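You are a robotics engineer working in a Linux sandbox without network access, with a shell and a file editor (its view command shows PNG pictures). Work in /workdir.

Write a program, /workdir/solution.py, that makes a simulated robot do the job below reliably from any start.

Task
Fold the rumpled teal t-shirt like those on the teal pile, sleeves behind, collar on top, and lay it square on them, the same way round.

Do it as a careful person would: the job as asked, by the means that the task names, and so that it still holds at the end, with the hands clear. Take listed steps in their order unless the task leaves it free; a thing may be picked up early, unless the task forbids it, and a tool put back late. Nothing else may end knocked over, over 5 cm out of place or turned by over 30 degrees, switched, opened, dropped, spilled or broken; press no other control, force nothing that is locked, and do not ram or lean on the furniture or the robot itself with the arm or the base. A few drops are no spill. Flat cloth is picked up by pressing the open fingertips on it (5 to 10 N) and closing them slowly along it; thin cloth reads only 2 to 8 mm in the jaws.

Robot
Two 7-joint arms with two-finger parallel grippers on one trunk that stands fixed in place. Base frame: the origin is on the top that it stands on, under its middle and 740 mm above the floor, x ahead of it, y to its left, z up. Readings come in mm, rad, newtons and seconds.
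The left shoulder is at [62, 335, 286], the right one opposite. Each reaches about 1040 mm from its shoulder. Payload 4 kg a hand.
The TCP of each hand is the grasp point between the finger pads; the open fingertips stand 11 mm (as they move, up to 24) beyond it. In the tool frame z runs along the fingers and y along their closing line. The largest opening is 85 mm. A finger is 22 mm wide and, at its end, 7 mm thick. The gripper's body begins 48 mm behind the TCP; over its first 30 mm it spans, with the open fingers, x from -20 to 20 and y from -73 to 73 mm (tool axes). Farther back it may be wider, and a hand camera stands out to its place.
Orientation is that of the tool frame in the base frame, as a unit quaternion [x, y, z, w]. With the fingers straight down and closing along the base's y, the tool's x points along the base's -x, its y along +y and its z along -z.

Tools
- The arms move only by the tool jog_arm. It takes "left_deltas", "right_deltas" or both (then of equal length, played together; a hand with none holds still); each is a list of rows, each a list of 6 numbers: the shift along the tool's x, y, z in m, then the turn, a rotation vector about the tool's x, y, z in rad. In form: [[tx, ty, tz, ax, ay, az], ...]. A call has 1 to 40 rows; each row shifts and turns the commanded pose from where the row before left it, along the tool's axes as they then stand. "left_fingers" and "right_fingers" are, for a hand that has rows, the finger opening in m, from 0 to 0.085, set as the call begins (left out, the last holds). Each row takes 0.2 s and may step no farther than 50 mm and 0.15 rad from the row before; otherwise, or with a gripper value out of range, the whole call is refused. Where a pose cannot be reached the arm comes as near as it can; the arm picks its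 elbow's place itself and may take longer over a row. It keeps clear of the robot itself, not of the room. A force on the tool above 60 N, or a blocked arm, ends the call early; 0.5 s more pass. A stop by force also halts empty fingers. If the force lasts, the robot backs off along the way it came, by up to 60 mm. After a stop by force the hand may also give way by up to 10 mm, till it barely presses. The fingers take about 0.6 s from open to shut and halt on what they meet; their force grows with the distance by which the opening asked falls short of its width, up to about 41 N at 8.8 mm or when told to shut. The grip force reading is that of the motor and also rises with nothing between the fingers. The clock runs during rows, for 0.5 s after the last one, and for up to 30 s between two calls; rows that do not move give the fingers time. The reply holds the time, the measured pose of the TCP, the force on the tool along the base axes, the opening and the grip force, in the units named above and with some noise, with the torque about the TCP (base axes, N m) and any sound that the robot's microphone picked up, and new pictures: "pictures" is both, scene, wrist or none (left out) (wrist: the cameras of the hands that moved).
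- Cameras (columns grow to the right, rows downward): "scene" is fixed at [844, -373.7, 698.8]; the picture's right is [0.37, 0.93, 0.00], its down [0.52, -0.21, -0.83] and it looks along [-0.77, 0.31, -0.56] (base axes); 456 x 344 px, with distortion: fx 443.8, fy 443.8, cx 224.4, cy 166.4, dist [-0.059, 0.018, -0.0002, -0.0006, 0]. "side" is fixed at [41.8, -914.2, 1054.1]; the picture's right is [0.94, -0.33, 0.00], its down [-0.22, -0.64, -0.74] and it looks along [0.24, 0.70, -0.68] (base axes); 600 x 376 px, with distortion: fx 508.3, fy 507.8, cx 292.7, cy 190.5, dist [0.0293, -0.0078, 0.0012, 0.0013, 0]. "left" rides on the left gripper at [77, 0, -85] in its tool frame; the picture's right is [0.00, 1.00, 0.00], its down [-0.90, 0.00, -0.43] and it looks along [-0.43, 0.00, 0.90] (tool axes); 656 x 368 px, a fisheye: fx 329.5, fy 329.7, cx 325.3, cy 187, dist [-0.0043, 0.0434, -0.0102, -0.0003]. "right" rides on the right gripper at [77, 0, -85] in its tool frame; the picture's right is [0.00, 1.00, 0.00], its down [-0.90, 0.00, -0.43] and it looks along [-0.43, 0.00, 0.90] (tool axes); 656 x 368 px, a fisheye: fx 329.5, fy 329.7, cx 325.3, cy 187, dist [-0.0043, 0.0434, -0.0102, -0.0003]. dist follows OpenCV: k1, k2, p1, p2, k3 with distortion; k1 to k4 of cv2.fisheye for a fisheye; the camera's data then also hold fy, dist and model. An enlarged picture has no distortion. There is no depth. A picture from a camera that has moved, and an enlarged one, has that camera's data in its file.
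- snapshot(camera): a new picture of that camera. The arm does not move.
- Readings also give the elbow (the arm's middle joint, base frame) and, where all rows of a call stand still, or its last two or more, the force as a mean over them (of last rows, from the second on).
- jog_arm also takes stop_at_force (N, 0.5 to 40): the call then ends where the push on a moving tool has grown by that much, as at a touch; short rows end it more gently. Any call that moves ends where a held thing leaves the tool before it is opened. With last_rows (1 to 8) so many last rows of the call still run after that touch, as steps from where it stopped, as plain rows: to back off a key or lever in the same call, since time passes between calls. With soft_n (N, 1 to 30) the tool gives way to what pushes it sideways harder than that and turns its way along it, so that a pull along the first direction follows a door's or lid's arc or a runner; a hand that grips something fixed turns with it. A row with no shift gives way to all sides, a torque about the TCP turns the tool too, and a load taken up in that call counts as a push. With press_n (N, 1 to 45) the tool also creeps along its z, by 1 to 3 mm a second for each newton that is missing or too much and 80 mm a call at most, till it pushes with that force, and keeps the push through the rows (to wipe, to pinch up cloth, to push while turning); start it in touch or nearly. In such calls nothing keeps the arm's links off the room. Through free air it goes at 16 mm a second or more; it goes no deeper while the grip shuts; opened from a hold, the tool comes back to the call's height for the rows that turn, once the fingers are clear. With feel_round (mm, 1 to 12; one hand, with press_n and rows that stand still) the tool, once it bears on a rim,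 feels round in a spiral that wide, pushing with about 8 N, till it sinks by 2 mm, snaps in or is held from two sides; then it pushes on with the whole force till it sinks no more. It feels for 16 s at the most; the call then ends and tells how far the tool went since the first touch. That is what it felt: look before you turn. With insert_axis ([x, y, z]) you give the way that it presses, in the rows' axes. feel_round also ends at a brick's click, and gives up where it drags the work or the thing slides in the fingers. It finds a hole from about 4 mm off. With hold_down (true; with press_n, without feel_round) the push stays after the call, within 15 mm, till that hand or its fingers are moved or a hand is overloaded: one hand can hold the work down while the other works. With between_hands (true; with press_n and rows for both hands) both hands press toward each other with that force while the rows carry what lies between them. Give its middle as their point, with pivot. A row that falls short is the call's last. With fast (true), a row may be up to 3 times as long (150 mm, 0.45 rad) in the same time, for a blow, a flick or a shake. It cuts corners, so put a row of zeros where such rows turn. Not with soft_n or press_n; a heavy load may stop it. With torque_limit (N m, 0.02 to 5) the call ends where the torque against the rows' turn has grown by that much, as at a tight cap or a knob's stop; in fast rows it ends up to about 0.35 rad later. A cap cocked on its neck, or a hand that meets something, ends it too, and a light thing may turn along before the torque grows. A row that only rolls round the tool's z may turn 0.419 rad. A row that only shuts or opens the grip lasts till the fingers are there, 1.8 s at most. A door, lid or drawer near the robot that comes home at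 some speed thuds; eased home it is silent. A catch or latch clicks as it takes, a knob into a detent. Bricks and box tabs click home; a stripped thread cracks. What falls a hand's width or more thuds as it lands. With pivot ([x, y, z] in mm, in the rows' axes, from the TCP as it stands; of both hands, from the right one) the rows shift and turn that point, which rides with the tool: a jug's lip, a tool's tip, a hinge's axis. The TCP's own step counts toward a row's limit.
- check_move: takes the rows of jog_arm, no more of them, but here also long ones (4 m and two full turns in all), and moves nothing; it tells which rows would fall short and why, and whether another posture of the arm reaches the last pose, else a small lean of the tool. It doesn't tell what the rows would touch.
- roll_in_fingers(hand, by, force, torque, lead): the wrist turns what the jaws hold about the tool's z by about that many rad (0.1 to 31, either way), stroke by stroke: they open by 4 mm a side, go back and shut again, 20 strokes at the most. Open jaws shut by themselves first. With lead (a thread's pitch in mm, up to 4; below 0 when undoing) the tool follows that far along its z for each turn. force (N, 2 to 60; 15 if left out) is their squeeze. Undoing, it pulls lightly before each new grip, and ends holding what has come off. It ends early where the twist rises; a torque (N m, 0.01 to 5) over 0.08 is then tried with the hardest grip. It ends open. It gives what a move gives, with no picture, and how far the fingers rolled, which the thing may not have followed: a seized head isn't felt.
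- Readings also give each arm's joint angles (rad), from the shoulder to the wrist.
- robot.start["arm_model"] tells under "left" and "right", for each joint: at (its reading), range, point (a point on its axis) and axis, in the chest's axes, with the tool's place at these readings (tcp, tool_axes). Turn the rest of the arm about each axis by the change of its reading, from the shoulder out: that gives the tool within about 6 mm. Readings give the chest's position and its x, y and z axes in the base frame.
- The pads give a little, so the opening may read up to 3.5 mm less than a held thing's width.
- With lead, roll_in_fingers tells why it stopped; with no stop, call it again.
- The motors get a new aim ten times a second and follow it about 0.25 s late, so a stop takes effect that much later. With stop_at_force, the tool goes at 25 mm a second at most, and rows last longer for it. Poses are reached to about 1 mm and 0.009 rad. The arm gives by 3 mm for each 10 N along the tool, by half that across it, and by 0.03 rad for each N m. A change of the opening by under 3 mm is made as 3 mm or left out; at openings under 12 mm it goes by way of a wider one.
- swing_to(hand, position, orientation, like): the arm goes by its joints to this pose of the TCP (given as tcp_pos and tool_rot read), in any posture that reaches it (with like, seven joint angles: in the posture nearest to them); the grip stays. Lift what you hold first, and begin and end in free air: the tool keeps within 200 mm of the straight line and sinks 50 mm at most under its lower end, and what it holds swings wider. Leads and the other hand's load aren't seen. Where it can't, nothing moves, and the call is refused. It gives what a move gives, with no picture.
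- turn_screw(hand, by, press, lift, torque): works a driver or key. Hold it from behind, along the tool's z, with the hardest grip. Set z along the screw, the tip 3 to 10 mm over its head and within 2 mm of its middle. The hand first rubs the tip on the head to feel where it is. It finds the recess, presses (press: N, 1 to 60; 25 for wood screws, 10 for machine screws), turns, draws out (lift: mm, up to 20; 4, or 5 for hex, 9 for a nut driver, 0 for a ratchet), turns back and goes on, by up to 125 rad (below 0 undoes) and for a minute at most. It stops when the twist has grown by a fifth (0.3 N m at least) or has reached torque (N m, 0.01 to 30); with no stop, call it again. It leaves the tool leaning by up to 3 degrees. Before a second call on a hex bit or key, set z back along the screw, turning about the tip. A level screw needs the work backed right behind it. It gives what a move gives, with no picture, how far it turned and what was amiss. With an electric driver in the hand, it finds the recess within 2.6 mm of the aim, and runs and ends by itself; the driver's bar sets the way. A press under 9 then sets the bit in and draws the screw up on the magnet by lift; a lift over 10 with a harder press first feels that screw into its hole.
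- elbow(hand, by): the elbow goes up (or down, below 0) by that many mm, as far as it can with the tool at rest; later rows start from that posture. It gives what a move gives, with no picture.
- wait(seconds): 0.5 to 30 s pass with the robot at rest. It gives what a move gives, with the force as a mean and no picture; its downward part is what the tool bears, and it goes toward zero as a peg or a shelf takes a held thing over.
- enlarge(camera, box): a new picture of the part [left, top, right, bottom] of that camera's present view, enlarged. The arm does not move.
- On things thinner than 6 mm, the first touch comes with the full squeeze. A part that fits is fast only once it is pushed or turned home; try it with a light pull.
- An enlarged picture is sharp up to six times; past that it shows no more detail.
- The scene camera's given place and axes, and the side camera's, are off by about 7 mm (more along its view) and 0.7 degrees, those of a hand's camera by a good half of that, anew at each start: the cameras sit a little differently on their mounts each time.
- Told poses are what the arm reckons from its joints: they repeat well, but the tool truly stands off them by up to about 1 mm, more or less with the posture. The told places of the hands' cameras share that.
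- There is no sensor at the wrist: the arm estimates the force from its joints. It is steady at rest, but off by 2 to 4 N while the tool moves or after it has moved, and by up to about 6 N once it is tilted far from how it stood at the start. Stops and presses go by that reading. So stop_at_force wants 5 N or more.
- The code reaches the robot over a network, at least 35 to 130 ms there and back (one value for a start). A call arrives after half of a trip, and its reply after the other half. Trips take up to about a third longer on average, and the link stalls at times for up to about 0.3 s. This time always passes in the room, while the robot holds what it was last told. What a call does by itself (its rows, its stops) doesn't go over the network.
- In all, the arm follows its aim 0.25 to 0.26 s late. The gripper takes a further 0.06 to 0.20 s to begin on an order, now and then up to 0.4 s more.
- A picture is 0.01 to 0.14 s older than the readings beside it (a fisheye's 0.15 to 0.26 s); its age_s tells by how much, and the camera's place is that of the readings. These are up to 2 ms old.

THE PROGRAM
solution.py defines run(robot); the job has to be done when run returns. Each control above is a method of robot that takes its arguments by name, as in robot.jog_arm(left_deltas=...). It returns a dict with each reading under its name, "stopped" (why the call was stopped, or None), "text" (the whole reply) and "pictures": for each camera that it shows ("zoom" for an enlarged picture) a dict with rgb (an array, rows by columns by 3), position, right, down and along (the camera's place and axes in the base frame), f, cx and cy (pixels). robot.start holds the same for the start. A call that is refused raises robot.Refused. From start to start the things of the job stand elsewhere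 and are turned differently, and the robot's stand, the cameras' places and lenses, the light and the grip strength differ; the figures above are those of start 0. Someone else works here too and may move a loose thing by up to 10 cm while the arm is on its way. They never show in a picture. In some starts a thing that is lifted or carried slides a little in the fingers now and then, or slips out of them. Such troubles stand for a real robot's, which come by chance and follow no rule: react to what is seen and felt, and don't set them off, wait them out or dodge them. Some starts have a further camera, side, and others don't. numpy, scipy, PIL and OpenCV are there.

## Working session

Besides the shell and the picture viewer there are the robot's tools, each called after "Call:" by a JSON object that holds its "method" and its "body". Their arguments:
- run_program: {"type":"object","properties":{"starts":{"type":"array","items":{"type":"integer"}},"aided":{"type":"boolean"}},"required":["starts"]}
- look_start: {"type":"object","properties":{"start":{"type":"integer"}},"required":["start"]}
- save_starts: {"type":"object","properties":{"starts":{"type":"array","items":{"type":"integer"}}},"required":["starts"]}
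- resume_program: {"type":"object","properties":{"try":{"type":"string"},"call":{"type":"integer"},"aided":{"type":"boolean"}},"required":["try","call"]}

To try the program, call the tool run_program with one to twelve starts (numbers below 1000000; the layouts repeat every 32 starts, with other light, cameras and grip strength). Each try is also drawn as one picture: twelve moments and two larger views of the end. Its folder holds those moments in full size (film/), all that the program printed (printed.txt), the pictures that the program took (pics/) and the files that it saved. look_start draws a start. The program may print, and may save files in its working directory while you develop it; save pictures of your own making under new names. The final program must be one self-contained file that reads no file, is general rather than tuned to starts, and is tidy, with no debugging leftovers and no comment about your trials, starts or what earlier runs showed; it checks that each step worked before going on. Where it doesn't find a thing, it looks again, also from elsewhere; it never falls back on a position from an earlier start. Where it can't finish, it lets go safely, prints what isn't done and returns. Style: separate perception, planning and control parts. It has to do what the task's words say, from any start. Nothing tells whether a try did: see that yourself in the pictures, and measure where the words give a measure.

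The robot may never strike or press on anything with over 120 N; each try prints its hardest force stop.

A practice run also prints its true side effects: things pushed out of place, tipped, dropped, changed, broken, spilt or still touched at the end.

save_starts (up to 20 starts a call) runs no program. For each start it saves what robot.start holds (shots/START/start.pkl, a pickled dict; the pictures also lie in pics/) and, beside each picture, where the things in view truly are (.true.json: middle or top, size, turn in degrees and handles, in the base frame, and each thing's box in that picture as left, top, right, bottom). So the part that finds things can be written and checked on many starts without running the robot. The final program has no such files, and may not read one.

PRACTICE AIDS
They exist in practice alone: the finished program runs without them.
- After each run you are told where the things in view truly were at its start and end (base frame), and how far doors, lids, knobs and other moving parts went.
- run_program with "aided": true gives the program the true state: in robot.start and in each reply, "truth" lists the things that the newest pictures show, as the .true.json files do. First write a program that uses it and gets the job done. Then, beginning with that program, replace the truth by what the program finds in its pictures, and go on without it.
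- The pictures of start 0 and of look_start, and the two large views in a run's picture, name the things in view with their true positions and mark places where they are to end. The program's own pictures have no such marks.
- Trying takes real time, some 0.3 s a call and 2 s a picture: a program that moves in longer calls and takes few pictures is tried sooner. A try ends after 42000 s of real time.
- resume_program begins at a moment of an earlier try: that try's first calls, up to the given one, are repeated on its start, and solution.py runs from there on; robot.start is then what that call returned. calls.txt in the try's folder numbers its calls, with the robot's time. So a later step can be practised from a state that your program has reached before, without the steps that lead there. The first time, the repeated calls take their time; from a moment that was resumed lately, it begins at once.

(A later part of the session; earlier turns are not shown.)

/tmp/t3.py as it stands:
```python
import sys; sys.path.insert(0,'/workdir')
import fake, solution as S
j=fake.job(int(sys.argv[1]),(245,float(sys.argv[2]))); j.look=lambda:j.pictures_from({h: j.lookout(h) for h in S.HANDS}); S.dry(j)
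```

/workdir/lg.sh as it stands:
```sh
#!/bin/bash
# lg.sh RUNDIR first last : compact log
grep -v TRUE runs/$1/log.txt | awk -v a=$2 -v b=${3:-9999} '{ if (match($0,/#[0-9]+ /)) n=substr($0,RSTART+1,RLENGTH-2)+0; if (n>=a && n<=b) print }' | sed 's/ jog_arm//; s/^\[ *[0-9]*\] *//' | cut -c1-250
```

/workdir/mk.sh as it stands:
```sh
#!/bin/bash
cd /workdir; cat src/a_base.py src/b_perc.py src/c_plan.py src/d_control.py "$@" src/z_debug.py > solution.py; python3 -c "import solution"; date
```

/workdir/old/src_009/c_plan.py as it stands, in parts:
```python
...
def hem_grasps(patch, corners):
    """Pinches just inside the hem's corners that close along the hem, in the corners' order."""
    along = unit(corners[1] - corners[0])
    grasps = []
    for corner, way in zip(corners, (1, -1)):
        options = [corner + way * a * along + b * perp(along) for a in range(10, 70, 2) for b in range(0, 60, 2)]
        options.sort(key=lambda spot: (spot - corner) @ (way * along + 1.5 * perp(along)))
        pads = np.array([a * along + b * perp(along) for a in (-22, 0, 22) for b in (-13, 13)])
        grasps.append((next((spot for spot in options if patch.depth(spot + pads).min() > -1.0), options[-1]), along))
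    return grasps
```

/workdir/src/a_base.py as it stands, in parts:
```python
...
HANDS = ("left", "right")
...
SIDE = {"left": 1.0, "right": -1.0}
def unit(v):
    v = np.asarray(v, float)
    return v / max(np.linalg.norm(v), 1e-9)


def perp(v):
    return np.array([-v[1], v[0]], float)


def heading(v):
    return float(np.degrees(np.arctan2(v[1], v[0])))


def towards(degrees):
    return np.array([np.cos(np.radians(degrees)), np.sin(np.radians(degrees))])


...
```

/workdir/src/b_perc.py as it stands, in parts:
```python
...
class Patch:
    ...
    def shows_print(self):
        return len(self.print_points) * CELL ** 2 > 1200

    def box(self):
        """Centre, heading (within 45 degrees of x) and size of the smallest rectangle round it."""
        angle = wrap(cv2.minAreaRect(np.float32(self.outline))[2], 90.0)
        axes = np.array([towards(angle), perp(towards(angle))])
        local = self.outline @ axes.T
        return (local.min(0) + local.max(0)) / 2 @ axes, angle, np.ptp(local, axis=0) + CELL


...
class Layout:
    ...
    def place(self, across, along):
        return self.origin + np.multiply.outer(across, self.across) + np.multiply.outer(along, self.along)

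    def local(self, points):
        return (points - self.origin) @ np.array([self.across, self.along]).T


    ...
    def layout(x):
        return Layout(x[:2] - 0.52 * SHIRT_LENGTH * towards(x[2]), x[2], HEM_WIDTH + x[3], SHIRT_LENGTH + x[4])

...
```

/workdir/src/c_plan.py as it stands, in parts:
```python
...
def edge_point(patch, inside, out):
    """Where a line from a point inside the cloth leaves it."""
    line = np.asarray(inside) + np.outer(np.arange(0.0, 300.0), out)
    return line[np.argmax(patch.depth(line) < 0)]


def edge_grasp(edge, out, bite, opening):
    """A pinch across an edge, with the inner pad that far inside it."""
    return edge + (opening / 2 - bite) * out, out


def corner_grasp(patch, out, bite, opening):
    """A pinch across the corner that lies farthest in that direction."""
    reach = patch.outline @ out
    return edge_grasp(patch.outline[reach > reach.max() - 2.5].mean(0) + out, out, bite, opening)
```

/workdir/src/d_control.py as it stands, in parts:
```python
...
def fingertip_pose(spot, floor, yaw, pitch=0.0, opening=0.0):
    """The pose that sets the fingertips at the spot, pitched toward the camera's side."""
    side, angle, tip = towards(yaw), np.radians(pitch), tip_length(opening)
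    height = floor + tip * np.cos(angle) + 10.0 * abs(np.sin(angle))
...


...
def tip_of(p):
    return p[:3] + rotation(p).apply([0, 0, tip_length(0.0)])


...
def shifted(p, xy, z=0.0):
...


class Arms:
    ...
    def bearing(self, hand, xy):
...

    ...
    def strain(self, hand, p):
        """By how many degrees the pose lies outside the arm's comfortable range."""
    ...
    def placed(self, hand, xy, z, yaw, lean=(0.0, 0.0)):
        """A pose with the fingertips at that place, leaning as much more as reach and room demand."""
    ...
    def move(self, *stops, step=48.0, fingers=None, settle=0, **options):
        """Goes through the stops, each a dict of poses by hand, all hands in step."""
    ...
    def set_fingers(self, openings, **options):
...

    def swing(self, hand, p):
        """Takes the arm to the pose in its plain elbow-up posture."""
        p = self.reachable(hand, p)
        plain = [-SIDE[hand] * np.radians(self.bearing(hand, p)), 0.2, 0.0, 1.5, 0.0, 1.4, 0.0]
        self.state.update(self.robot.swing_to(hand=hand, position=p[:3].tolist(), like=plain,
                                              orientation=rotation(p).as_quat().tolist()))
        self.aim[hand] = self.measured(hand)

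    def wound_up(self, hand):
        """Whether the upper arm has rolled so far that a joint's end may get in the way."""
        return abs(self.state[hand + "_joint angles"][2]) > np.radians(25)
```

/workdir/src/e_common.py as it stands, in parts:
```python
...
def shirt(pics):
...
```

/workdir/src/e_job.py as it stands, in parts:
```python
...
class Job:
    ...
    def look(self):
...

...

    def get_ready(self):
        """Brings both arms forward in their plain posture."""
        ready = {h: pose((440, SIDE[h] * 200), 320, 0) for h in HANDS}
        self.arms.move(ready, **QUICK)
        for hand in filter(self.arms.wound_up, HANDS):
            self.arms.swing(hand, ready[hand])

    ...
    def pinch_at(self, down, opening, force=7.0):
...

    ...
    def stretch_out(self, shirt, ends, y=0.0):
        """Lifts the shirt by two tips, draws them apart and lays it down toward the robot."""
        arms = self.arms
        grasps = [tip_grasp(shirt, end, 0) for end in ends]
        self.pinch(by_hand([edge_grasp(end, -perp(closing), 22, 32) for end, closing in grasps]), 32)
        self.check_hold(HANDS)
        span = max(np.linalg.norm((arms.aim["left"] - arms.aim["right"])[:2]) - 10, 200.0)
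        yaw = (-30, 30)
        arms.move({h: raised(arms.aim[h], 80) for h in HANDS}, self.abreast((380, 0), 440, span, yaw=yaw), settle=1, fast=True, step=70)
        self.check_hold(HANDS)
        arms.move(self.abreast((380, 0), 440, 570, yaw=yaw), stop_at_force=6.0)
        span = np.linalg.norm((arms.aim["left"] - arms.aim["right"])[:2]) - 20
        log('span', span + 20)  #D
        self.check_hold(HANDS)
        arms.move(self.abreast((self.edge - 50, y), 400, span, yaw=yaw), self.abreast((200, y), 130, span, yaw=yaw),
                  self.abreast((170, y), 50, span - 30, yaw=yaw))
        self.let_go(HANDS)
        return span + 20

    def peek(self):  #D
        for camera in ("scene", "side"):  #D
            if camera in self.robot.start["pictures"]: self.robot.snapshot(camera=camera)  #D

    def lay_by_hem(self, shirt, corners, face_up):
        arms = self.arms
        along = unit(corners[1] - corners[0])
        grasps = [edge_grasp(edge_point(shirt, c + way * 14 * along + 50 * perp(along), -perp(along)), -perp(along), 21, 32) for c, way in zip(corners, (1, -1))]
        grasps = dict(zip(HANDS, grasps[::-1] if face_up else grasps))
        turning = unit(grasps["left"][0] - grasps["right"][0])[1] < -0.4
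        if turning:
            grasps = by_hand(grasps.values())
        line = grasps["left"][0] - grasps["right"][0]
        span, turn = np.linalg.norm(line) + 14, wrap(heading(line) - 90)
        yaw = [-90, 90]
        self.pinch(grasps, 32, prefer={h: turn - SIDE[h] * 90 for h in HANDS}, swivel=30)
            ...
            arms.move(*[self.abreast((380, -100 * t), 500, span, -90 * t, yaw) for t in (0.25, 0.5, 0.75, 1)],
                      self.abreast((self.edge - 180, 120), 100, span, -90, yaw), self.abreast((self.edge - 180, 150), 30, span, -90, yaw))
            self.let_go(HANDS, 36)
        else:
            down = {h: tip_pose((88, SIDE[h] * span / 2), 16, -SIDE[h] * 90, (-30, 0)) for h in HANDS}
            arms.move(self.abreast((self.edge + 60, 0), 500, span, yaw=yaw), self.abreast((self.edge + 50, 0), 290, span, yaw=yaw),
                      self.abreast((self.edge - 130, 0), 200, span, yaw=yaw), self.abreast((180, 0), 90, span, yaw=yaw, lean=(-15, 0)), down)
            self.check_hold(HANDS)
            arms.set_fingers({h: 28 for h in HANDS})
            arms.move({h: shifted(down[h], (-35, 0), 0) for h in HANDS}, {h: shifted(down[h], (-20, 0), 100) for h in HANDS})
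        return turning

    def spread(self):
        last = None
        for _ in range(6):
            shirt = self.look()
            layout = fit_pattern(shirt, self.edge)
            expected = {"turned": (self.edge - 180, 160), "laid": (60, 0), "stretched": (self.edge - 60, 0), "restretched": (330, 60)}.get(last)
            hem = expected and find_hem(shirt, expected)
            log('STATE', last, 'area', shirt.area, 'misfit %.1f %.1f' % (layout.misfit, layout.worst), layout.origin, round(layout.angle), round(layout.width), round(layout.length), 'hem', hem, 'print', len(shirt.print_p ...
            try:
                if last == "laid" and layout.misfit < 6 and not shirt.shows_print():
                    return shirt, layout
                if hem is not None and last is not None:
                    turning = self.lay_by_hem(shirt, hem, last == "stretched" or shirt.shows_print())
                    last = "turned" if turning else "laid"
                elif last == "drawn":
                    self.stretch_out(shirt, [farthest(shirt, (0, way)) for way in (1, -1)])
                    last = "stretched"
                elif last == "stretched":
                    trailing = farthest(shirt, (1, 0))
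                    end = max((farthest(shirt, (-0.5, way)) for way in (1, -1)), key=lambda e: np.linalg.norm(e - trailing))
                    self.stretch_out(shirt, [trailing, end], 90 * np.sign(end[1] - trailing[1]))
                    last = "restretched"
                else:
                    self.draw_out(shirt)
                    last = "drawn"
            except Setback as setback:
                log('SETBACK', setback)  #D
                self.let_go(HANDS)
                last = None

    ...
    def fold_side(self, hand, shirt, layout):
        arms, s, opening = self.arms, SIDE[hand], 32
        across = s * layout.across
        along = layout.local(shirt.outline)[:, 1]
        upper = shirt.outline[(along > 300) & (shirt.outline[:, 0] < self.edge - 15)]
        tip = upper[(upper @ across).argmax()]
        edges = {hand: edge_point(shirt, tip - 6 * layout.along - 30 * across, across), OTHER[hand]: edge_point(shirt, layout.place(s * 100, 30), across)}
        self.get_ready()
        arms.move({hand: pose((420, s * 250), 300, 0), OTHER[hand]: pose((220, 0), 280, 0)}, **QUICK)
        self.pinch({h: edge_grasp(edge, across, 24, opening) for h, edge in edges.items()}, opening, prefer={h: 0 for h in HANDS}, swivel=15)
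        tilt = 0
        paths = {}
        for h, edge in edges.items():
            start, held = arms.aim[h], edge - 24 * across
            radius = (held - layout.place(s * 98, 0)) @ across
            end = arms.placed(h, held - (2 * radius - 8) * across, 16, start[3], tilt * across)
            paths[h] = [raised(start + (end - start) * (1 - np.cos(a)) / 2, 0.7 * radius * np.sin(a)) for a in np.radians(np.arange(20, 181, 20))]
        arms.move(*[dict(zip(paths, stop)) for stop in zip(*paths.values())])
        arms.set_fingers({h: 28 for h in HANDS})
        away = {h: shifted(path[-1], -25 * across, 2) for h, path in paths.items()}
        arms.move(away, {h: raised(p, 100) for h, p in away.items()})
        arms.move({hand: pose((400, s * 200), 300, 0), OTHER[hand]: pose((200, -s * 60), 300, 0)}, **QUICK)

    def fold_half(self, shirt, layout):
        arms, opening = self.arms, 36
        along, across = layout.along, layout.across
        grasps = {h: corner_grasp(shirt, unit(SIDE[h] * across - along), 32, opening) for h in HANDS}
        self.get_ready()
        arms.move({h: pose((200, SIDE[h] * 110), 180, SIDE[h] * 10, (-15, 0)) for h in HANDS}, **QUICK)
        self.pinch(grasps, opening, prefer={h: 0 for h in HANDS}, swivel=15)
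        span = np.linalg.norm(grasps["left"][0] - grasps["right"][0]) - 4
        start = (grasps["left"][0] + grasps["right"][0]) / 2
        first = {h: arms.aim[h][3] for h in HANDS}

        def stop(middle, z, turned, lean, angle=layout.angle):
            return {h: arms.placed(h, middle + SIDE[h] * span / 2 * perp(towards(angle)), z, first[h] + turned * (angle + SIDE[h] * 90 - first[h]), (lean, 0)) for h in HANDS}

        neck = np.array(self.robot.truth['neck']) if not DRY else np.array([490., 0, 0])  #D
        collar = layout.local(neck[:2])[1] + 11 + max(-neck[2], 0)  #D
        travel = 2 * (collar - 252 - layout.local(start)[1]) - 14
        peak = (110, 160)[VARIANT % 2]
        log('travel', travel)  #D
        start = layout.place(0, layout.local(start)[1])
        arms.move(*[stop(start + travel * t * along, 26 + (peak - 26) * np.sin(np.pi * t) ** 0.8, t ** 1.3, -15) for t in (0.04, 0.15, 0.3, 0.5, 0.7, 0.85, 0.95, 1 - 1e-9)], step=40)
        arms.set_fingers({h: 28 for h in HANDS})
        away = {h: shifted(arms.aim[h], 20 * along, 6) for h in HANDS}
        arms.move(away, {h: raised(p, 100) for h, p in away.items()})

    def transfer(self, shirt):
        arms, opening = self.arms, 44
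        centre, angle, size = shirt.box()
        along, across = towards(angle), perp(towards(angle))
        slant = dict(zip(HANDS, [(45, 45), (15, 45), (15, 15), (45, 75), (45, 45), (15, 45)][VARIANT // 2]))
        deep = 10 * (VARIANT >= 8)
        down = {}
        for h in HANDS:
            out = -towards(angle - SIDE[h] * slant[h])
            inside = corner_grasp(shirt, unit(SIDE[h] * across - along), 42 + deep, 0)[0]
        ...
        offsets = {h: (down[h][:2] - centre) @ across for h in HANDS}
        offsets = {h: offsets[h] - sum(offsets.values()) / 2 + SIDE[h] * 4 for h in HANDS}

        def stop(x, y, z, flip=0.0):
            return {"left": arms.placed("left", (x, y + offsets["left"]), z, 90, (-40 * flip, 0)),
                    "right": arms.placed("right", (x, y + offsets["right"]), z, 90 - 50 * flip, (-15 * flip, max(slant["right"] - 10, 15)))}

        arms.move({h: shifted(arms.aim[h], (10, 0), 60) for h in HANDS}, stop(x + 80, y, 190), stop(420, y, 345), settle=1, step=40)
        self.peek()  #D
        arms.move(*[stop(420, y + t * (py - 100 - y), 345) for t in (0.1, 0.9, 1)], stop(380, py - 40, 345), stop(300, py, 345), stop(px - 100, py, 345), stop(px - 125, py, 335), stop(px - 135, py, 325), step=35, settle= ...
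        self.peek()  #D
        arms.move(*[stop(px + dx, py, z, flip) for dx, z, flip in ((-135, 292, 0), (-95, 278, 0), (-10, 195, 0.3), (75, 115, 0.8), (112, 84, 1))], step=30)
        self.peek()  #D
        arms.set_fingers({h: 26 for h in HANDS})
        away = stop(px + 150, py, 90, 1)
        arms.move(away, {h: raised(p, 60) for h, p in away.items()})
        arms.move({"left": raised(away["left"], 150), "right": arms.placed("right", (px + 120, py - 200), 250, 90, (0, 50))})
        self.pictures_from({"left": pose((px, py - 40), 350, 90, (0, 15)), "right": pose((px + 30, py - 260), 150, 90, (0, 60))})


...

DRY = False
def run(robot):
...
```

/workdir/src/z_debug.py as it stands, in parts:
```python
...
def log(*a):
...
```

View /workdir/v/a.jpg

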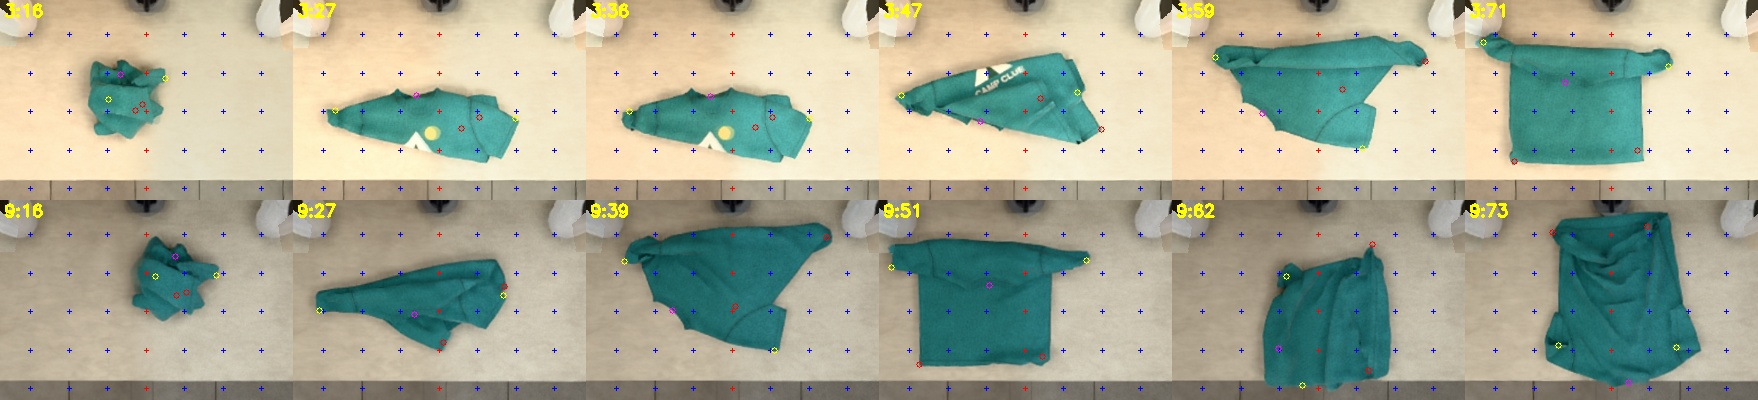

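```bash
cd /workdir; python3 - <<'E'
s=open('src/e_job.py').read()
def rep(a,b,n=1):
    global s
    assert s.count(a)>=1,a
    s=s.replace(a,b)
rep("for _ in range(6):\n            shirt = self.look()","for _ in range(8):\n            shirt = self.look()")
rep('last == "stretched" or shirt.shows_print()','last in ("stretched", "restretched") or shirt.shows_print()')
rep("c + way * 14 * along + 50 * perp(along)","c + way * (14, 7)[VARIANT % 2] * along + 50 * perp(along)")
rep('''        grasps = [edge_grasp(edge_point(shirt, c + way * (14, 7)[VARIANT % 2] * along + 50 * perp(along), -perp(along)), -perp(along), 21, 32) for c, way in zip(corners, (1, -1))]
''','''        grasps = []
        for corner, outward in zip(corners, (-along, along)):
            side = edge_point(shirt, corner - 40 * outward + 16 * perp(along), outward)
            hem = edge_point(shirt, side - 14 * outward, -perp(along))
            grasps.append(edge_grasp(hem + (2, 8)[VARIANT % 2] * outward, -perp(along), 22, 32))
''')
rep("layout.place(s * 98, 0)","layout.place(s * 95, 0)")
a=s.index("        travel = 2 * (collar"); b=s.index("        arms.set_fingers({h: 28 for h in HANDS})\n        away = {h: shifted(arms.aim[h], 20")
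s=s[:a]+'''        travel = 2 * (collar - 252 - layout.local(start)[1]) - 14 - 25
        log('travel', travel)  #D
        start = layout.place(0, layout.local(start)[1])
        arc = ((0.03, 0.15, 0, -10), (0.15, 0.36, 0.1, -5), (0.3, 0.52, 0.4, -5), (0.5, 0.52, 0.8, -10), (0.75, 0.38, 1, -25), (0.93, 0.19, 1, -35), (1, 0.075, 1, -40))
        arms.move(*[stop(start + travel * t * along, (travel + 25) * rise, turned, lean) for t, rise, turned, lean in arc], step=40)
'''+s[b:]
a=s.index("        arms, opening = self.arms, 44"); b=s.index("        self.peek()  #D\n        arms.move(*[stop(420")
s=s[:a]+'''        arms = self.arms
        centre, angle, size = shirt.box()
        along, across = towards(angle), perp(towards(angle))
        ends = [corner_grasp(shirt, unit(SIDE[h] * across - along), 0, 0)[0] for h in HANDS]
        centre, across = (ends[0] + ends[1]) / 2, unit(ends[0] - ends[1])
        along, angle = -perp(across), heading(-perp(across))
        half, bite = (60, 72)[VARIANT // 6], (30, 40, 52)[VARIANT // 2 % 3]
        opening, down = bite + 12, {}
        for h in HANDS:
            inside = edge_point(shirt, centre + SIDE[h] * half * across + 60 * along, -along) + bite / 2 * along
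            options = [fingertip_pose(inside - 6 * along, 0, angle + 90 - SIDE[h] * 15, -SIDE[h] * pitch, opening) for pitch in range(20, -1, -2)]
            down[h] = min(options, key=lambda p: arms.strain(h, p))
        self.get_ready()
        self.pinch_at(down, opening)
        (px, py), _, _ = self.pile
        x, y = (down["left"][:2] + down["right"][:2]) / 2
        half = np.linalg.norm((tip_of(down["left"]) - tip_of(down["right"]))[:2]) / 2 + 1
        last = 126 - 0.75 * bite

        def stop(x, y, z, flip=0.0):
            return {"left": arms.placed("left", (x, y + half), z, 90, (-40 * flip, -20)),
                    "right": arms.placed("right", (x, y - half), z, 90 - 50 * flip, (-15 * flip, 20))}

        arms.move({h: shifted(arms.aim[h], (10, 0), 60) for h in HANDS}, stop(x + 80, y, 190), stop(420, y, 345), settle=1, step=40)
'''+s[b:]
rep("((-135, 292, 0), (-95, 278, 0), (-10, 195, 0.3), (75, 115, 0.8), (112, 84, 1))","((-135, last + 186, 0), (-105, last + 176, 0), (last - 122, 195, 0.3), (last - 37, 115, 0.8), (last, 84, 1))")
rep("away = stop(px + 150, py, 90, 1)","away = stop(px + last + 40, py, 94, 1)")
open('src/e_job.py','w').write(s)
E
sed -i 's/^DRY = False/DRY = True/' src/e_job.py; ./mk.sh src/e_job.py; python3 /tmp/t3.py 2 720 2>&1 | cut -c1-200 | tail -16;  python3 /tmp/t3.py 1 517 2>&1 | cut -c1-200 | tail -6; sed -i 's/^DRY = True/DRY = False/' src/e_job.py; ./mk.sh src/e_job.py
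```

```text
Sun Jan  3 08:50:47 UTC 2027
8 rows 23 l [409.  95. 135.] q[  29   52   11   71  -21   96 -103] r [409. -95. 135.] q[  26   52    6   71  -18   95 -106] gap 49 pole 16 
9 rows 1 l [409.  95. 135.] q[  29   52   11   71  -21   96 -103] r [409. -95. 135.] q[  26   52    6   71  -18   95 -106] gap 49 pole 252 
10 rows 4 l [429.  95. 241.] q[  28   45   12   63  -21  108 -106] r [429. -95. 241.] q[  25   45    6   63  -18  107 -109] gap 49 pole 254 
11 rows 9 l [245. 150. 550.] q[ 46 -13 -10  75  13 104 -52] r [ 245. -150.  550.] q[ 39 -13 -15  75  11 103 -50] gap 75 pole 140 
12 rows 4 l [440. 200. 320.] q[ 34  13  19  90  -4  78 -14] r [ 440. -200.  320.] q[ 28  13  12  90  -3  78 -16] gap 205 pole 202 
13 rows 7 l [263.  63. 135.] q[ 47  16  15 132 -44  34 -71] r [263. -65. 135.] q[ 19  17 -19 131 -29  28  93] gap 26 pole 207 
14 rows 3 l [263.  63. 135.] q[ 47  16  15 132 -44  34 -71] r [263. -65. 135.] q[ 19  17 -19 131 -29  28  93] gap 26 pole 207 
15 rows 3 l [263.  63. 135.] q[ 47  16  15 132 -44  34 -71] r [263. -65. 135.] q[ 19  17 -19 131 -29  28  93] gap 26 pole 207 
16 rows 1 l [263.  63. 135.] q[ 47  16  15 132 -44  34 -71] r [263. -65. 135.] q[ 19  17 -19 131 -29  28  93] gap 26 pole 207 
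17 rows 11 l [420.  64. 367.] q[  46   12   28   87  -25   77 -104] r [420. -66. 367.] q[ 17  11  -9  86 -17  75  68] gap 25 pole 212 
18 rows 35 l [110. 783. 348.] q[-61  36  51  60 -24 109  14] r [115. 641. 332.] q[ 72  68 -34  34 -14  15  36] gap -30 pole 97 
19 rows 15 l [354. 782. 103.] q[-34  73  52  39 -23 107 -24] r [340. 639.  87.] q[  66  105 -114    9   18   14   52] gap -22 pole 87 
20 rows 1 l [354. 782. 103.] q[-34  73  52  39 -23 107 -24] r [340. 639.  87.] q[  66  105 -114    9   18   14   52] gap 100 pole 142 
21 rows 3 l [393. 780. 174.] q[-31  66  53  38 -24 108 -26] r [379. 639. 157.] q[  65  102 -145    9   60   15   41] gap 98 pole 136 {'right': (1, (0, [379.0, 639.0, 97.0], np.float64(0.02)), (0, [379
22 rows 9 l [393. 780. 264.] q[-28  56  56  41 -21 107 -24] r [365. 502. 265.] q[ 47  75 -89  38  76  51   5] gap 9 pole 176 
23 rows 5 l [245. 680. 350.] q[ 17   3  78 100   4  67 -31] r [275. 460. 150.] q[ 37  78 -72  79 124  25 -59] gap 66 pole 229 
18 rows 31 l [110. 583. 347.] q[-34  10  57  96  -7  99   3] r [117. 448. 344.] q[ 73  54 -15  26 -12  74  12] gap -21 pole 80 
19 rows 16 l [363. 582. 101.] q[-15  64  43  70 -19 101 -32] r [353. 447. 104.] q[ 58  72 -10  28 -18  59 -13] gap -21 pole 74 
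20 rows 1 l [363. 582. 101.] q[-15  64  43  70 -19 101 -32] r [353. 447. 104.] q[ 58  72 -10  28 -18  59 -13] gap 59 pole 165 
21 rows 3 l [403. 582. 171.] q[-15  59  44  62 -19 109 -35] r [392. 446. 173.] q[ 56  70 -10  22 -18  64 -13] gap 67 pole 175 
22 rows 8 l [403. 582. 261.] q[-11  46  48  64 -16 109 -35] r [365. 299. 265.] q[ 28  40 -40  88 -14  17  51] gap 82 pole 184 
23 rows 5 l [245. 477. 350.] q[ 37 -23  35 114  28  87 -97] r [275. 257. 150.] q[ 19  60 -58 118  -7 -27  62] gap 153 pole 205 
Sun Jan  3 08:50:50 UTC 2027
```

```bash
cd /workdir; python3 - <<'E'
s=open('src/e_job.py').read()
def rep(a,b,n=1):
    global s
    assert s.count(a)>=1,a
    s=s.replace(a,b)
rep('''    def get_ready(self):
        """Brings both arms forward in their plain posture."""''','''    def get_ready(self, rolls=(0.0, 0.0)):
        """Brings both arms forward, the upper arms rolled by those angles from elbow-up."""''')
rep('''        for hand in filter(self.arms.wound_up, HANDS):
            self.arms.swing(hand, ready[hand])''','''        for hand, roll in zip(HANDS, rolls):
            if abs(self.arms.roll(hand) - roll) > 22:
                self.arms.swing(hand, ready[hand], roll)''')
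rep('''        self.get_ready()
        self.pinch_at(down, opening)''','''        self.get_ready((-50, -10))
        self.pinch_at(down, opening)''')
rep("away = stop(px + last + 40, py, 94, 1)","away = {h: shifted(arms.aim[h], (36, SIDE[h] * 14), 10) for h in HANDS}")
rep("(px - 125, py, 335), stop(px - 135, py, 325)","(px - 120, py, 335), stop(px - 128, py, 325)")
rep("((-135, last + 186, 0), (-105, last + 176, 0)","((-128, last + 186, 0), (-102, last + 174, 0)")
rep("DRY = False","DRY = True")
open('src/e_job.py','w').write(s)
s=open('src/d_control.py').read()
rep('''    def swing(self, hand, p):
        """Takes the arm to the pose in its plain elbow-up posture."""''','''    def swing(self, hand, p, roll=0.0):
        """Takes the arm to the pose with its elbow up, or turned outward by a roll below 0."""''')
rep("plain = [-SIDE[hand] * np.radians(self.bearing(hand, p)), 0.2, 0.0, 1.5, 0.0, 1.4, 0.0]","plain = np.radians([roll - SIDE[hand] * self.bearing(hand, p), 12, roll, 86, 0, 80, 0]).tolist()")
a=s.index("    def wound_up(")
s=s[:a]+'''    def roll(self, hand):
        """How far the upper arm is rolled from the elbow-up posture."""
        return np.degrees(self.state[hand + "_joint angles"][2])

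'''
open('src/d_control.py','w').write(s)
E
./mk.sh src/e_job.py; python3 /tmp/t3.py 2 720 2>&1 | cut -c1-200 | tail -8;  python3 /tmp/t3.py 1 517 2>&1 | cut -c1-200 | tail -6
```

```text
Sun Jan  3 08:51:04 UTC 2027
16 rows 1 l [263.  63. 135.] q[   5   20  -38  131  -13   25 -103] r [263. -65. 135.] q[  4  20 -38 131 -14  25  77] gap 26 pole 207 
17 rows 11 l [420.  64. 367.] q[  -1   14  -33   85  -10   73 -118] r [420. -66. 367.] q[ -2  14 -33  85 -10  73  63] gap 25 pole 212 
18 rows 35 l [117. 783. 348.] q[-86  31  -3  59  -1 104  -7] r [122. 641. 332.] q[ 70  70 -45  33   8  15  24] gap 16 pole 106 
19 rows 14 l [354. 782. 103.] q[-46  68   5  38  14 105 -41] r [340. 639.  87.] q[  66  106 -133   10   44   14   45] gap 12 pole 97 
20 rows 1 l [354. 782. 103.] q[-46  68   5  38  14 105 -41] r [340. 639.  87.] q[  66  106 -133   10   44   14   45] gap 100 pole 139 
21 rows 3 l [390. 796. 173.] q[-44  61   5  37  15 104 -42] r [376. 625. 157.] q[  58  101 -112   20   51   13   16] gap 128 pole 153 
22 rows 9 l [390. 796. 263.] q[-43  51   5  40  16 103 -41] r [365. 502. 265.] q[ 47  71 -75  38  61  46   8] gap 78 pole 191 
23 rows 5 l [245. 680. 350.] q[-53   2   3  98   9  67 -37] r [275. 460. 150.] q[ 62  56 -11  80  53 -18 -32] gap 129 pole 151 
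18 rows 30 l [117. 583. 347.] q[-81   8   1  94  -3  98  -9] r [123. 448. 345.] q[ 71  54 -30  27   6  73   6] gap 12 pole 100 
19 rows 16 l [363. 582. 101.] q[-37  58  -4  69   8  98 -59] r [353. 447. 104.] q[ 55  73 -26  28   0  58 -18] gap 13 pole 93 
20 rows 1 l [363. 582. 101.] q[-37  58  -4  69   8  98 -59] r [353. 447. 104.] q[ 55  73 -26  28   0  58 -18] gap 70 pole 178 
21 rows 3 l [399. 596. 171.] q[-36  53  -4  61   8 105 -58] r [389. 433. 174.] q[ 53  70 -27  23  -1  65 -17] gap 95 pole 187 
22 rows 8 l [399. 596. 261.] q[-36  40  -5  64   9 105 -58] r [365. 299. 265.] q[ 24  43 -49  88   9  17  31] gap 110 pole 202 
23 rows 5 l [245. 477. 350.] q[-34 -16  -9 113  11  76 -67] r [275. 257. 150.] q[ 25  53 -46 118  12 -28  36] gap 173 pole 190 
```

Call:
{"method": "run_program", "body": {"starts": [0,1,2], "aided": true}}

```text
start 0: the program ran to its end; ended at 99 s after 53 calls; force stops 0; side effects: none; picture: runs/017_start0/film.png
truly, at the start (base frame, mm): teal t-shirt middle [222.0, -108.0, 33.0], its own corners (two of the hem, then the upper outer ends) [[233.0, -58.0, 35.0], [249.0, -77.0, 1.0], [227.0, -148.0, 1.0], [163.0, -3.0, 11.0]], the middle of its top edge [160.0, -121.0, 2.0], 17% lying open
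truly, at the end (base frame, mm): teal t-shirt middle [222.0, -108.0, 33.0], its own corners (two of the hem, then the upper outer ends) [[233.0, -58.0, 35.0], [249.0, -77.0, 1.0], [227.0, -148.0, 1.0], [163.0, -3.0, 11.0]], the middle of its top edge [160.0, -121.0, 2.0], 17% lying open; folded teal t-shirt middle [244.0, 617.0, 52.0], turned 90.0 degrees; folded teal t-shirt middle [240.0, 622.0, 31.0], turned 91.0 degrees; folded teal t-shirt middle [237.0, 618.0, 10.0], turned 89.0 degrees

start 1: the program ran to its end; ended at 102 s after 53 calls; force stops 0; side effects: none; picture: runs/017_start1/film.png
truly, at the start (base frame, mm): teal t-shirt middle [268.0, -201.0, 33.0], its own corners (two of the hem, then the upper outer ends) [[305.0, -166.0, 35.0], [308.0, -191.0, 1.0], [250.0, -237.0, 1.0], [278.0, -81.0, 11.0]], the middle of its top edge [209.0, -177.0, 2.0], 17% lying open
truly, at the end (base frame, mm): teal t-shirt middle [268.0, -201.0, 33.0], its own corners (two of the hem, then the upper outer ends) [[305.0, -166.0, 35.0], [308.0, -191.0, 1.0], [250.0, -237.0, 1.0], [278.0, -81.0, 11.0]], the middle of its top edge [209.0, -177.0, 2.0], 17% lying open; folded teal t-shirt middle [245.0, 517.0, 52.0], turned 90.0 degrees; folded teal t-shirt middle [240.0, 522.0, 31.0], turned 91.0 degrees; folded teal t-shirt middle [237.0, 518.0, 10.0], turned 89.0 degrees

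start 2: the program ran to its end; ended at 102 s after 53 calls; force stops 0; side effects: none; picture: runs/017_start2/film.png
truly, at the start (base frame, mm): teal t-shirt middle [246.0, -10.0, 33.0], its own corners (two of the hem, then the upper outer ends) [[266.0, 37.0, 35.0], [279.0, 16.0, 1.0], [245.0, -51.0, 1.0], [206.0, 103.0, 11.0]], the middle of its top edge [183.0, -13.0, 2.0], 17% lying open
truly, at the end (base frame, mm): teal t-shirt middle [246.0, -10.0, 33.0], its own corners (two of the hem, then the upper outer ends) [[266.0, 37.0, 35.0], [279.0, 16.0, 1.0], [245.0, -51.0, 1.0], [206.0, 103.0, 11.0]], the middle of its top edge [183.0, -13.0, 2.0], 17% lying open; folded teal t-shirt middle [245.0, 717.0, 52.0], turned 90.0 degrees; folded teal t-shirt middle [240.0, 722.0, 31.0], turned 91.0 degrees; folded teal t-shirt middle [237.0, 718.0, 10.0], turned 89.0 degrees
```

```bash
cd /workdir; for s in 0 1 2; do echo == $s; ./lg.sh 017_start$s 18 | sed 's/ F\[[^]]*\]//g' | awk '{ if ($0 ~ /NOTE/ || $0 !~ /w3[1-9]\.|w[45][0-9]\./) print }' | tail -9; done; grep -h NOTE runs/017*/log.txt | cut -c1-150
```

```text
== 0
pinch {'left': array([258.4,  63.5,  24.1,  75. ,  -5.2, -19.3]), 'right': array([258.5, -65.7,  24.1, 105. ,  -5.2,  19.3])}
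#38 t=77.1 | l [259,62,135] w0.0 q[12,18,-30,131,-22,26,-95] e[186,310,687] | r [260,-66,134] w0.0 q[-7,25,-55,131,8,23,54] e[233,-360,668] 
#39 t=79.8 | l [420,65,368] w0.0 q[7,12,-21,86,-14,74,-115] e[147,325,697] | r [420,-67,367] w0.0 q[-19,19,-59,85,1,72,53] e[184,-381,685] 
#42 t=87.1 | l [113,682,345] w0.0 q[-77,21,10,78,-5,102,-3] e[88,477,679] | r [123,543,337] w0.0 q[70,59,-42,33,22,47,3] e[192,3,507] 
#45 t=91.6 | l [361,681,100] w0.0 q[-39,64,10,53,5,104,-44] e[353,571,468] | r [352,542,97] w0.0 q[55,81,-43,31,14,32,-17] e[304,5,360] 
#48 t=93.7 | l [361,681,100] w26.0 q[-39,64,10,53,5,104,-44] e[353,571,468] | r [353,542,98] w26.0 q[55,80,-43,31,14,32,-17] e[304,5,360] 
#49 t=95.0 | l [396,696,170] w26.0 q[-36,57,11,50,5,104,-45] e[340,544,516] | r [388,528,167] w26.0 q[53,76,-44,25,13,41,-16] e[310,-8,388] 
#50 t=96.9 | l [396,696,260] w26.0 q[-35,44,12,54,6,102,-45] e[299,503,586] | r [366,399,264] w26.0 q[36,53,-51,69,30,25,13] e[337,-141,541] 
#51 t=99.0 | l [241,576,348] w85.2 q[-30,-9,11,109,14,70,-53] e[-1,301,701] | r [276,357,148] w85.2 q[42,53,-33,101,20,-21,17] e[313,-112,542] 
== 1
pinch {'left': array([258.4,  63.5,  24.1,  75. ,  -5.2, -19.3]), 'right': array([258.5, -65.7,  24.1, 105. ,  -5.2,  19.3])}
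#38 t=78.2 | l [260,64,135] w0.0 q[11,18,-30,132,-22,25,-95] e[188,312,686] | r [259,-65,135] w0.0 q[-8,25,-55,131,7,24,55] e[232,-362,669] 
#39 t=81.1 | l [421,66,368] w0.0 q[6,12,-23,86,-14,74,-115] e[148,327,697] | r [420,-68,368] w0.0 q[-19,19,-59,85,0,72,53] e[184,-382,685] 
#42 t=88.1 | l [116,588,345] w0.0 q[-69,8,15,94,-4,98,-6] e[77,390,702] | r [123,451,347] w0.0 q[70,57,-43,24,20,75,3] e[188,-6,521] 
#45 t=93.0 | l [363,586,100] w0.0 q[-32,58,8,68,2,98,-52] e[361,524,506] | r [352,451,106] w0.0 q[54,76,-40,25,15,59,-22] e[306,-6,392] 
#48 t=95.2 | l [364,587,100] w26.0 q[-32,58,8,68,2,98,-52] e[361,524,506] | r [353,451,105] w26.0 q[54,76,-40,26,15,59,-22] e[307,-6,392] 
#49 t=97.3 | l [399,600,170] w26.0 q[-31,53,8,61,1,104,-52] e[347,508,538] | r [388,437,175] w26.0 q[50,70,-41,28,14,60,-21] e[320,-33,432] 
#50 t=99.6 | l [400,601,260] w26.0 q[-30,41,8,63,3,104,-52] e[294,473,605] | r [364,302,266] w26.0 q[21,47,-57,88,30,18,14] e[346,-229,577] 
#51 t=101.6 | l [245,481,349] w85.3 q[-20,-16,1,114,14,77,-71] e[-49,296,691] | r [274,261,151] w85.3 q[27,52,-43,117,16,-28,30] e[354,-187,551] 
== 2
pinch {'left': array([263.3,  63. ,  22.6,  75. ,  -5.2, -19.3]), 'right': array([263.3, -65.2,  22.6, 105. ,  -5.2,  19.3])}
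#38 t=75.7 | l [263,64,136] w0.0 q[11,19,-29,131,-21,27,-95] e[189,310,686] | r [264,-65,135] w0.0 q[-8,26,-56,131,9,25,54] e[236,-362,667] 
#39 t=78.5 | l [421,65,367] w0.0 q[6,13,-22,85,-13,74,-115] e[151,326,697] | r [420,-66,367] w0.0 q[-18,20,-59,85,1,72,52] e[188,-381,684] 
#42 t=86.3 | l [116,780,350] w0.0 q[-80,30,9,60,-6,104,-3] e[93,540,649] | r [121,638,331] w0.0 q[70,69,-48,32,23,18,12] e[200,36,438] 
#45 t=91.7 | l [352,779,105] w0.0 q[-43,68,16,40,5,104,-37] e[342,600,442] | r [340,636,86] w0.0 q[66,108,-146,14,68,14,33] e[238,31,161] 
#48 t=93.7 | l [352,779,104] w26.0 q[-43,68,16,40,5,104,-37] e[343,600,442] | r [341,636,86] w25.6 q[66,108,-146,14,68,14,33] e[238,31,161] 
#49 t=95.7 | l [389,793,174] w26.0 q[-41,61,17,38,5,103,-39] e[336,575,488] | r [376,622,156] w26.0 q[58,102,-118,22,64,13,8] e[294,10,204] 
#50 t=99.0 | l [389,793,264] w26.0 q[-39,51,18,41,7,102,-37] e[311,539,551] | r [364,499,262] w26.0 q[46,73,-82,40,69,48,5] e[346,-48,412] 
#51 t=101.9 | l [244,677,351] w85.1 q[-40,2,16,98,9,68,-37] e[69,345,706] | r [275,457,148] w85.1 q[37,77,-71,80,125,25,-61] e[393,-91,383] 
```

```bash
cd /workdir; sed -i 's/^DRY = True/DRY = False/; s/self.get_ready((-50, -10))/self.get_ready((-50, 15))/' src/e_job.py; ./mk.sh src/e_job.py; cp -r src old/src_018
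```

```text
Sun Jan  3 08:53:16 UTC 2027
```

Call:
{"method": "run_program", "body": {"starts": [0,1,2,3,4,5,6,7,8,9,10,11], "aided": true}}

```text
start 0: the program ran to its end; ended at 194 s after 102 calls; force stops 0; side effects: none; picture: runs/018_start0/film.png
truly, at the start (base frame, mm): teal t-shirt middle [222.0, -108.0, 33.0], its own corners (two of the hem, then the upper outer ends) [[233.0, -58.0, 35.0], [249.0, -77.0, 1.0], [227.0, -148.0, 1.0], [163.0, -3.0, 11.0]], the middle of its top edge [160.0, -121.0, 2.0], 17% lying open
truly, at the end (base frame, mm): teal t-shirt middle [322.0, 42.0, 14.0], its own corners (two of the hem, then the upper outer ends) [[304.0, -267.0, 2.0], [265.0, 32.0, 5.0], [284.0, 203.0, 12.0], [294.0, 112.0, 25.0]], the middle of its top edge [400.0, 225.0, 19.0], 32% lying open

start 1: the program ran to its end; ended at 208 s after 112 calls; force stops 0; side effects: none; picture: runs/018_start1/film.png
truly, at the start (base frame, mm): teal t-shirt middle [268.0, -201.0, 33.0], its own corners (two of the hem, then the upper outer ends) [[305.0, -166.0, 35.0], [308.0, -191.0, 1.0], [250.0, -237.0, 1.0], [278.0, -81.0, 11.0]], the middle of its top edge [209.0, -177.0, 2.0], 17% lying open
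truly, at the end (base frame, mm): teal t-shirt middle [262.0, 524.0, 73.0], its own corners (two of the hem, then the upper outer ends) [[163.0, 391.0, 31.0], [202.0, 647.0, 2.0], [220.0, 510.0, 85.0], [240.0, 561.0, 71.0]], the middle of its top edge [120.0, 522.0, 61.0], 33% lying open; folded teal t-shirt middle [245.0, 517.0, 52.0], turned 90.0 degrees; folded teal t-shirt middle [240.0, 522.0, 31.0], turned 91.0 degrees; folded teal t-shirt middle [237.0, 518.0, 10.0], turned 89.0 degrees

start 2: the program ran to its end; ended at 215 s after 114 calls; force stops 0; side effects: none; picture: runs/018_start2/film.png
truly, at the start (base frame, mm): teal t-shirt middle [246.0, -10.0, 33.0], its own corners (two of the hem, then the upper outer ends) [[266.0, 37.0, 35.0], [279.0, 16.0, 1.0], [245.0, -51.0, 1.0], [206.0, 103.0, 11.0]], the middle of its top edge [183.0, -13.0, 2.0], 17% lying open
truly, at the end (base frame, mm): teal t-shirt middle [262.0, 721.0, 73.0], its own corners (two of the hem, then the upper outer ends) [[134.0, 610.0, 56.0], [160.0, 834.0, 36.0], [238.0, 693.0, 87.0], [226.0, 727.0, 72.0]], the middle of its top edge [133.0, 733.0, 64.0], 31% lying open; folded teal t-shirt middle [245.0, 717.0, 52.0], turned 90.0 degrees; folded teal t-shirt middle [240.0, 722.0, 31.0], turned 91.0 degrees; folded teal t-shirt middle [237.0, 718.0, 10.0], turned 89.0 degrees

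start 3: the program ran to its end; ended at 215 s after 112 calls; force stops 0; side effects: none; picture: runs/018_start3/film.png
truly, at the start (base frame, mm): teal t-shirt middle [266.0, -59.0, 33.0], its own corners (two of the hem, then the upper outer ends) [[281.0, -9.0, 35.0], [296.0, -29.0, 1.0], [269.0, -99.0, 1.0], [214.0, 49.0, 11.0]], the middle of its top edge [204.0, -68.0, 2.0], 17% lying open
truly, at the end (base frame, mm): teal t-shirt middle [253.0, 618.0, 75.0], its own corners (two of the hem, then the upper outer ends) [[140.0, 519.0, 71.0], [167.0, 737.0, 33.0], [195.0, 620.0, 89.0], [224.0, 654.0, 74.0]], the middle of its top edge [117.0, 622.0, 55.0], 32% lying open; folded teal t-shirt middle [245.0, 617.0, 52.0], turned 90.0 degrees; folded teal t-shirt middle [240.0, 622.0, 31.0], turned 91.0 degrees; folded teal t-shirt middle [237.0, 618.0, 10.0], turned 89.0 degrees

start 4: the program ran to its end; ended at 210 s after 114 calls; force stops 0; side effects: none; picture: runs/018_start4/film.png
truly, at the start (base frame, mm): teal t-shirt middle [229.0, -99.0, 33.0], its own corners (two of the hem, then the upper outer ends) [[269.0, -66.0, 35.0], [270.0, -91.0, 1.0], [209.0, -134.0, 1.0], [247.0, 20.0, 11.0]], the middle of its top edge [172.0, -71.0, 2.0], 18% lying open
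truly, at the end (base frame, mm): teal t-shirt middle [254.0, 620.0, 74.0], its own corners (two of the hem, then the upper outer ends) [[130.0, 530.0, 59.0], [175.0, 728.0, 9.0], [243.0, 596.0, 75.0], [214.0, 613.0, 89.0]], the middle of its top edge [128.0, 631.0, 63.0], 30% lying open; folded teal t-shirt middle [245.0, 617.0, 52.0], turned 90.0 degrees; folded teal t-shirt middle [240.0, 622.0, 31.0], turned 91.0 degrees; folded teal t-shirt middle [237.0, 618.0, 10.0], turned 89.0 degrees

start 5: the program ran to its end; ended at 213 s after 112 calls; force stops 0; side effects: none; picture: runs/018_start5/film.png
truly, at the start (base frame, mm): teal t-shirt middle [323.0, -72.0, 33.0], its own corners (two of the hem, then the upper outer ends) [[339.0, -23.0, 35.0], [353.0, -43.0, 1.0], [325.0, -112.0, 1.0], [274.0, 38.0, 11.0]], the middle of its top edge [260.0, -79.0, 2.0], 18% lying open
truly, at the end (base frame, mm): teal t-shirt middle [262.0, 622.0, 76.0], its own corners (two of the hem, then the upper outer ends) [[180.0, 535.0, 65.0], [185.0, 736.0, 29.0], [225.0, 608.0, 97.0], [192.0, 584.0, 78.0]], the middle of its top edge [129.0, 659.0, 64.0], 31% lying open; folded teal t-shirt middle [245.0, 617.0, 52.0], turned 90.0 degrees; folded teal t-shirt middle [240.0, 622.0, 31.0], turned 91.0 degrees; folded teal t-shirt middle [237.0, 618.0, 10.0], turned 89.0 degrees

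start 6: the program ran to its end; ended at 230 s after 113 calls; force stops 0; side effects: none; picture: runs/018_start6/film.png
truly, at the start (base frame, mm): teal t-shirt middle [307.0, -50.0, 33.0], its own corners (two of the hem, then the upper outer ends) [[332.0, -5.0, 35.0], [342.0, -28.0, 1.0], [300.0, -90.0, 1.0], [281.0, 67.0, 11.0]], the middle of its top edge [244.0, -44.0, 2.0], 17% lying open
truly, at the end (base frame, mm): teal t-shirt middle [265.0, 620.0, 72.0], its own corners (two of the hem, then the upper outer ends) [[123.0, 516.0, 42.0], [128.0, 725.0, 43.0], [252.0, 569.0, 75.0], [245.0, 647.0, 68.0]], the middle of its top edge [167.0, 612.0, 87.0], 31% lying open; folded teal t-shirt middle [245.0, 617.0, 52.0], turned 90.0 degrees; folded teal t-shirt middle [240.0, 622.0, 31.0], turned 91.0 degrees; folded teal t-shirt middle [237.0, 618.0, 10.0], turned 89.0 degrees

start 7: the program ran to its end; ended at 213 s after 112 calls; force stops 0; side effects: none; picture: runs/018_start7/film.png
truly, at the start (base frame, mm): teal t-shirt middle [270.0, -49.0, 33.0], its own corners (two of the hem, then the upper outer ends) [[289.0, -1.0, 35.0], [302.0, -23.0, 1.0], [270.0, -90.0, 1.0], [228.0, 63.0, 11.0]], the middle of its top edge [207.0, -53.0, 2.0], 18% lying open
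truly, at the end (base frame, mm): teal t-shirt middle [254.0, 727.0, 76.0], its own corners (two of the hem, then the upper outer ends) [[115.0, 638.0, 76.0], [148.0, 824.0, 78.0], [221.0, 711.0, 79.0], [237.0, 772.0, 69.0]], the middle of its top edge [148.0, 748.0, 84.0], 29% lying open; folded teal t-shirt middle [244.0, 717.0, 52.0], turned 90.0 degrees; folded teal t-shirt middle [239.0, 722.0, 31.0], turned 91.0 degrees; folded teal t-shirt middle [237.0, 718.0, 10.0], turned 89.0 degrees

start 8: the program ran to its end; ended at 227 s after 125 calls; force stops 0; side effects: none; picture: runs/018_start8/film.png
truly, at the start (base frame, mm): teal t-shirt middle [257.0, 18.0, 33.0], its own corners (two of the hem, then the upper outer ends) [[291.0, 57.0, 35.0], [296.0, 32.0, 1.0], [242.0, -20.0, 1.0], [256.0, 138.0, 11.0]], the middle of its top edge [197.0, 37.0, 2.0], 18% lying open
truly, at the end (base frame, mm): teal t-shirt middle [256.0, 673.0, 72.0], its own corners (two of the hem, then the upper outer ends) [[147.0, 556.0, 38.0], [165.0, 779.0, 10.0], [224.0, 684.0, 84.0], [205.0, 664.0, 69.0]], the middle of its top edge [133.0, 692.0, 64.0], 32% lying open; folded teal t-shirt middle [245.0, 667.0, 52.0], turned 90.0 degrees; folded teal t-shirt middle [240.0, 672.0, 31.0], turned 91.0 degrees; folded teal t-shirt middle [237.0, 668.0, 10.0], turned 89.0 degrees

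start 9: the program ran to its end; ended at 241 s after 125 calls; force stops 0; side effects: none; picture: runs/018_start9/film.png
truly, at the start (base frame, mm): teal t-shirt middle [219.0, 62.0, 33.0], its own corners (two of the hem, then the upper outer ends) [[250.0, 104.0, 35.0], [257.0, 80.0, 1.0], [208.0, 23.0, 1.0], [207.0, 182.0, 11.0]], the middle of its top edge [157.0, 75.0, 2.0], 18% lying open
truly, at the end (base frame, mm): teal t-shirt middle [269.0, 728.0, 76.0], its own corners (two of the hem, then the upper outer ends) [[124.0, 654.0, 72.0], [167.0, 834.0, 27.0], [258.0, 690.0, 92.0], [260.0, 742.0, 80.0]], the middle of its top edge [172.0, 750.0, 75.0], 28% lying open; folded teal t-shirt middle [244.0, 717.0, 52.0], turned 90.0 degrees; folded teal t-shirt middle [239.0, 722.0, 31.0], turned 91.0 degrees; folded teal t-shirt middle [237.0, 718.0, 10.0], turned 89.0 degrees

start 10: the program ran to its end; ended at 215 s after 112 calls; force stops 0; side effects: none; picture: runs/018_start10/film.png
truly, at the start (base frame, mm): teal t-shirt middle [267.0, -173.0, 33.0], its own corners (two of the hem, then the upper outer ends) [[278.0, -123.0, 35.0], [294.0, -141.0, 1.0], [273.0, -213.0, 1.0], [207.0, -69.0, 11.0]], the middle of its top edge [206.0, -187.0, 2.0], 17% lying open
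truly, at the end (base frame, mm): teal t-shirt middle [274.0, 524.0, 73.0], its own corners (two of the hem, then the upper outer ends) [[152.0, 434.0, 69.0], [184.0, 650.0, 25.0], [236.0, 498.0, 75.0], [254.0, 577.0, 67.0]], the middle of its top edge [146.0, 537.0, 64.0], 30% lying open; folded teal t-shirt middle [245.0, 517.0, 52.0], turned 90.0 degrees; folded teal t-shirt middle [240.0, 522.0, 31.0], turned 91.0 degrees; folded teal t-shirt middle [237.0, 518.0, 10.0], turned 89.0 degrees

start 11: the program ran to its end; ended at 214 s after 114 calls; force stops 0; side effects: none; picture: runs/018_start11/film.png
truly, at the start (base frame, mm): teal t-shirt middle [249.0, -121.0, 33.0], its own corners (two of the hem, then the upper outer ends) [[269.0, -73.0, 35.0], [282.0, -95.0, 1.0], [247.0, -161.0, 1.0], [211.0, -7.0, 11.0]], the middle of its top edge [186.0, -122.0, 2.0], 17% lying open
truly, at the end (base frame, mm): teal t-shirt middle [270.0, 622.0, 72.0], its own corners (two of the hem, then the upper outer ends) [[143.0, 553.0, 71.0], [164.0, 741.0, 17.0], [238.0, 577.0, 75.0], [255.0, 672.0, 67.0]], the middle of its top edge [156.0, 632.0, 69.0], 30% lying open; folded teal t-shirt middle [245.0, 617.0, 52.0], turned 90.0 degrees; folded teal t-shirt middle [240.0, 622.0, 31.0], turned 91.0 degrees; folded teal t-shirt middle [237.0, 618.0, 10.0], turned 89.0 degrees
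```

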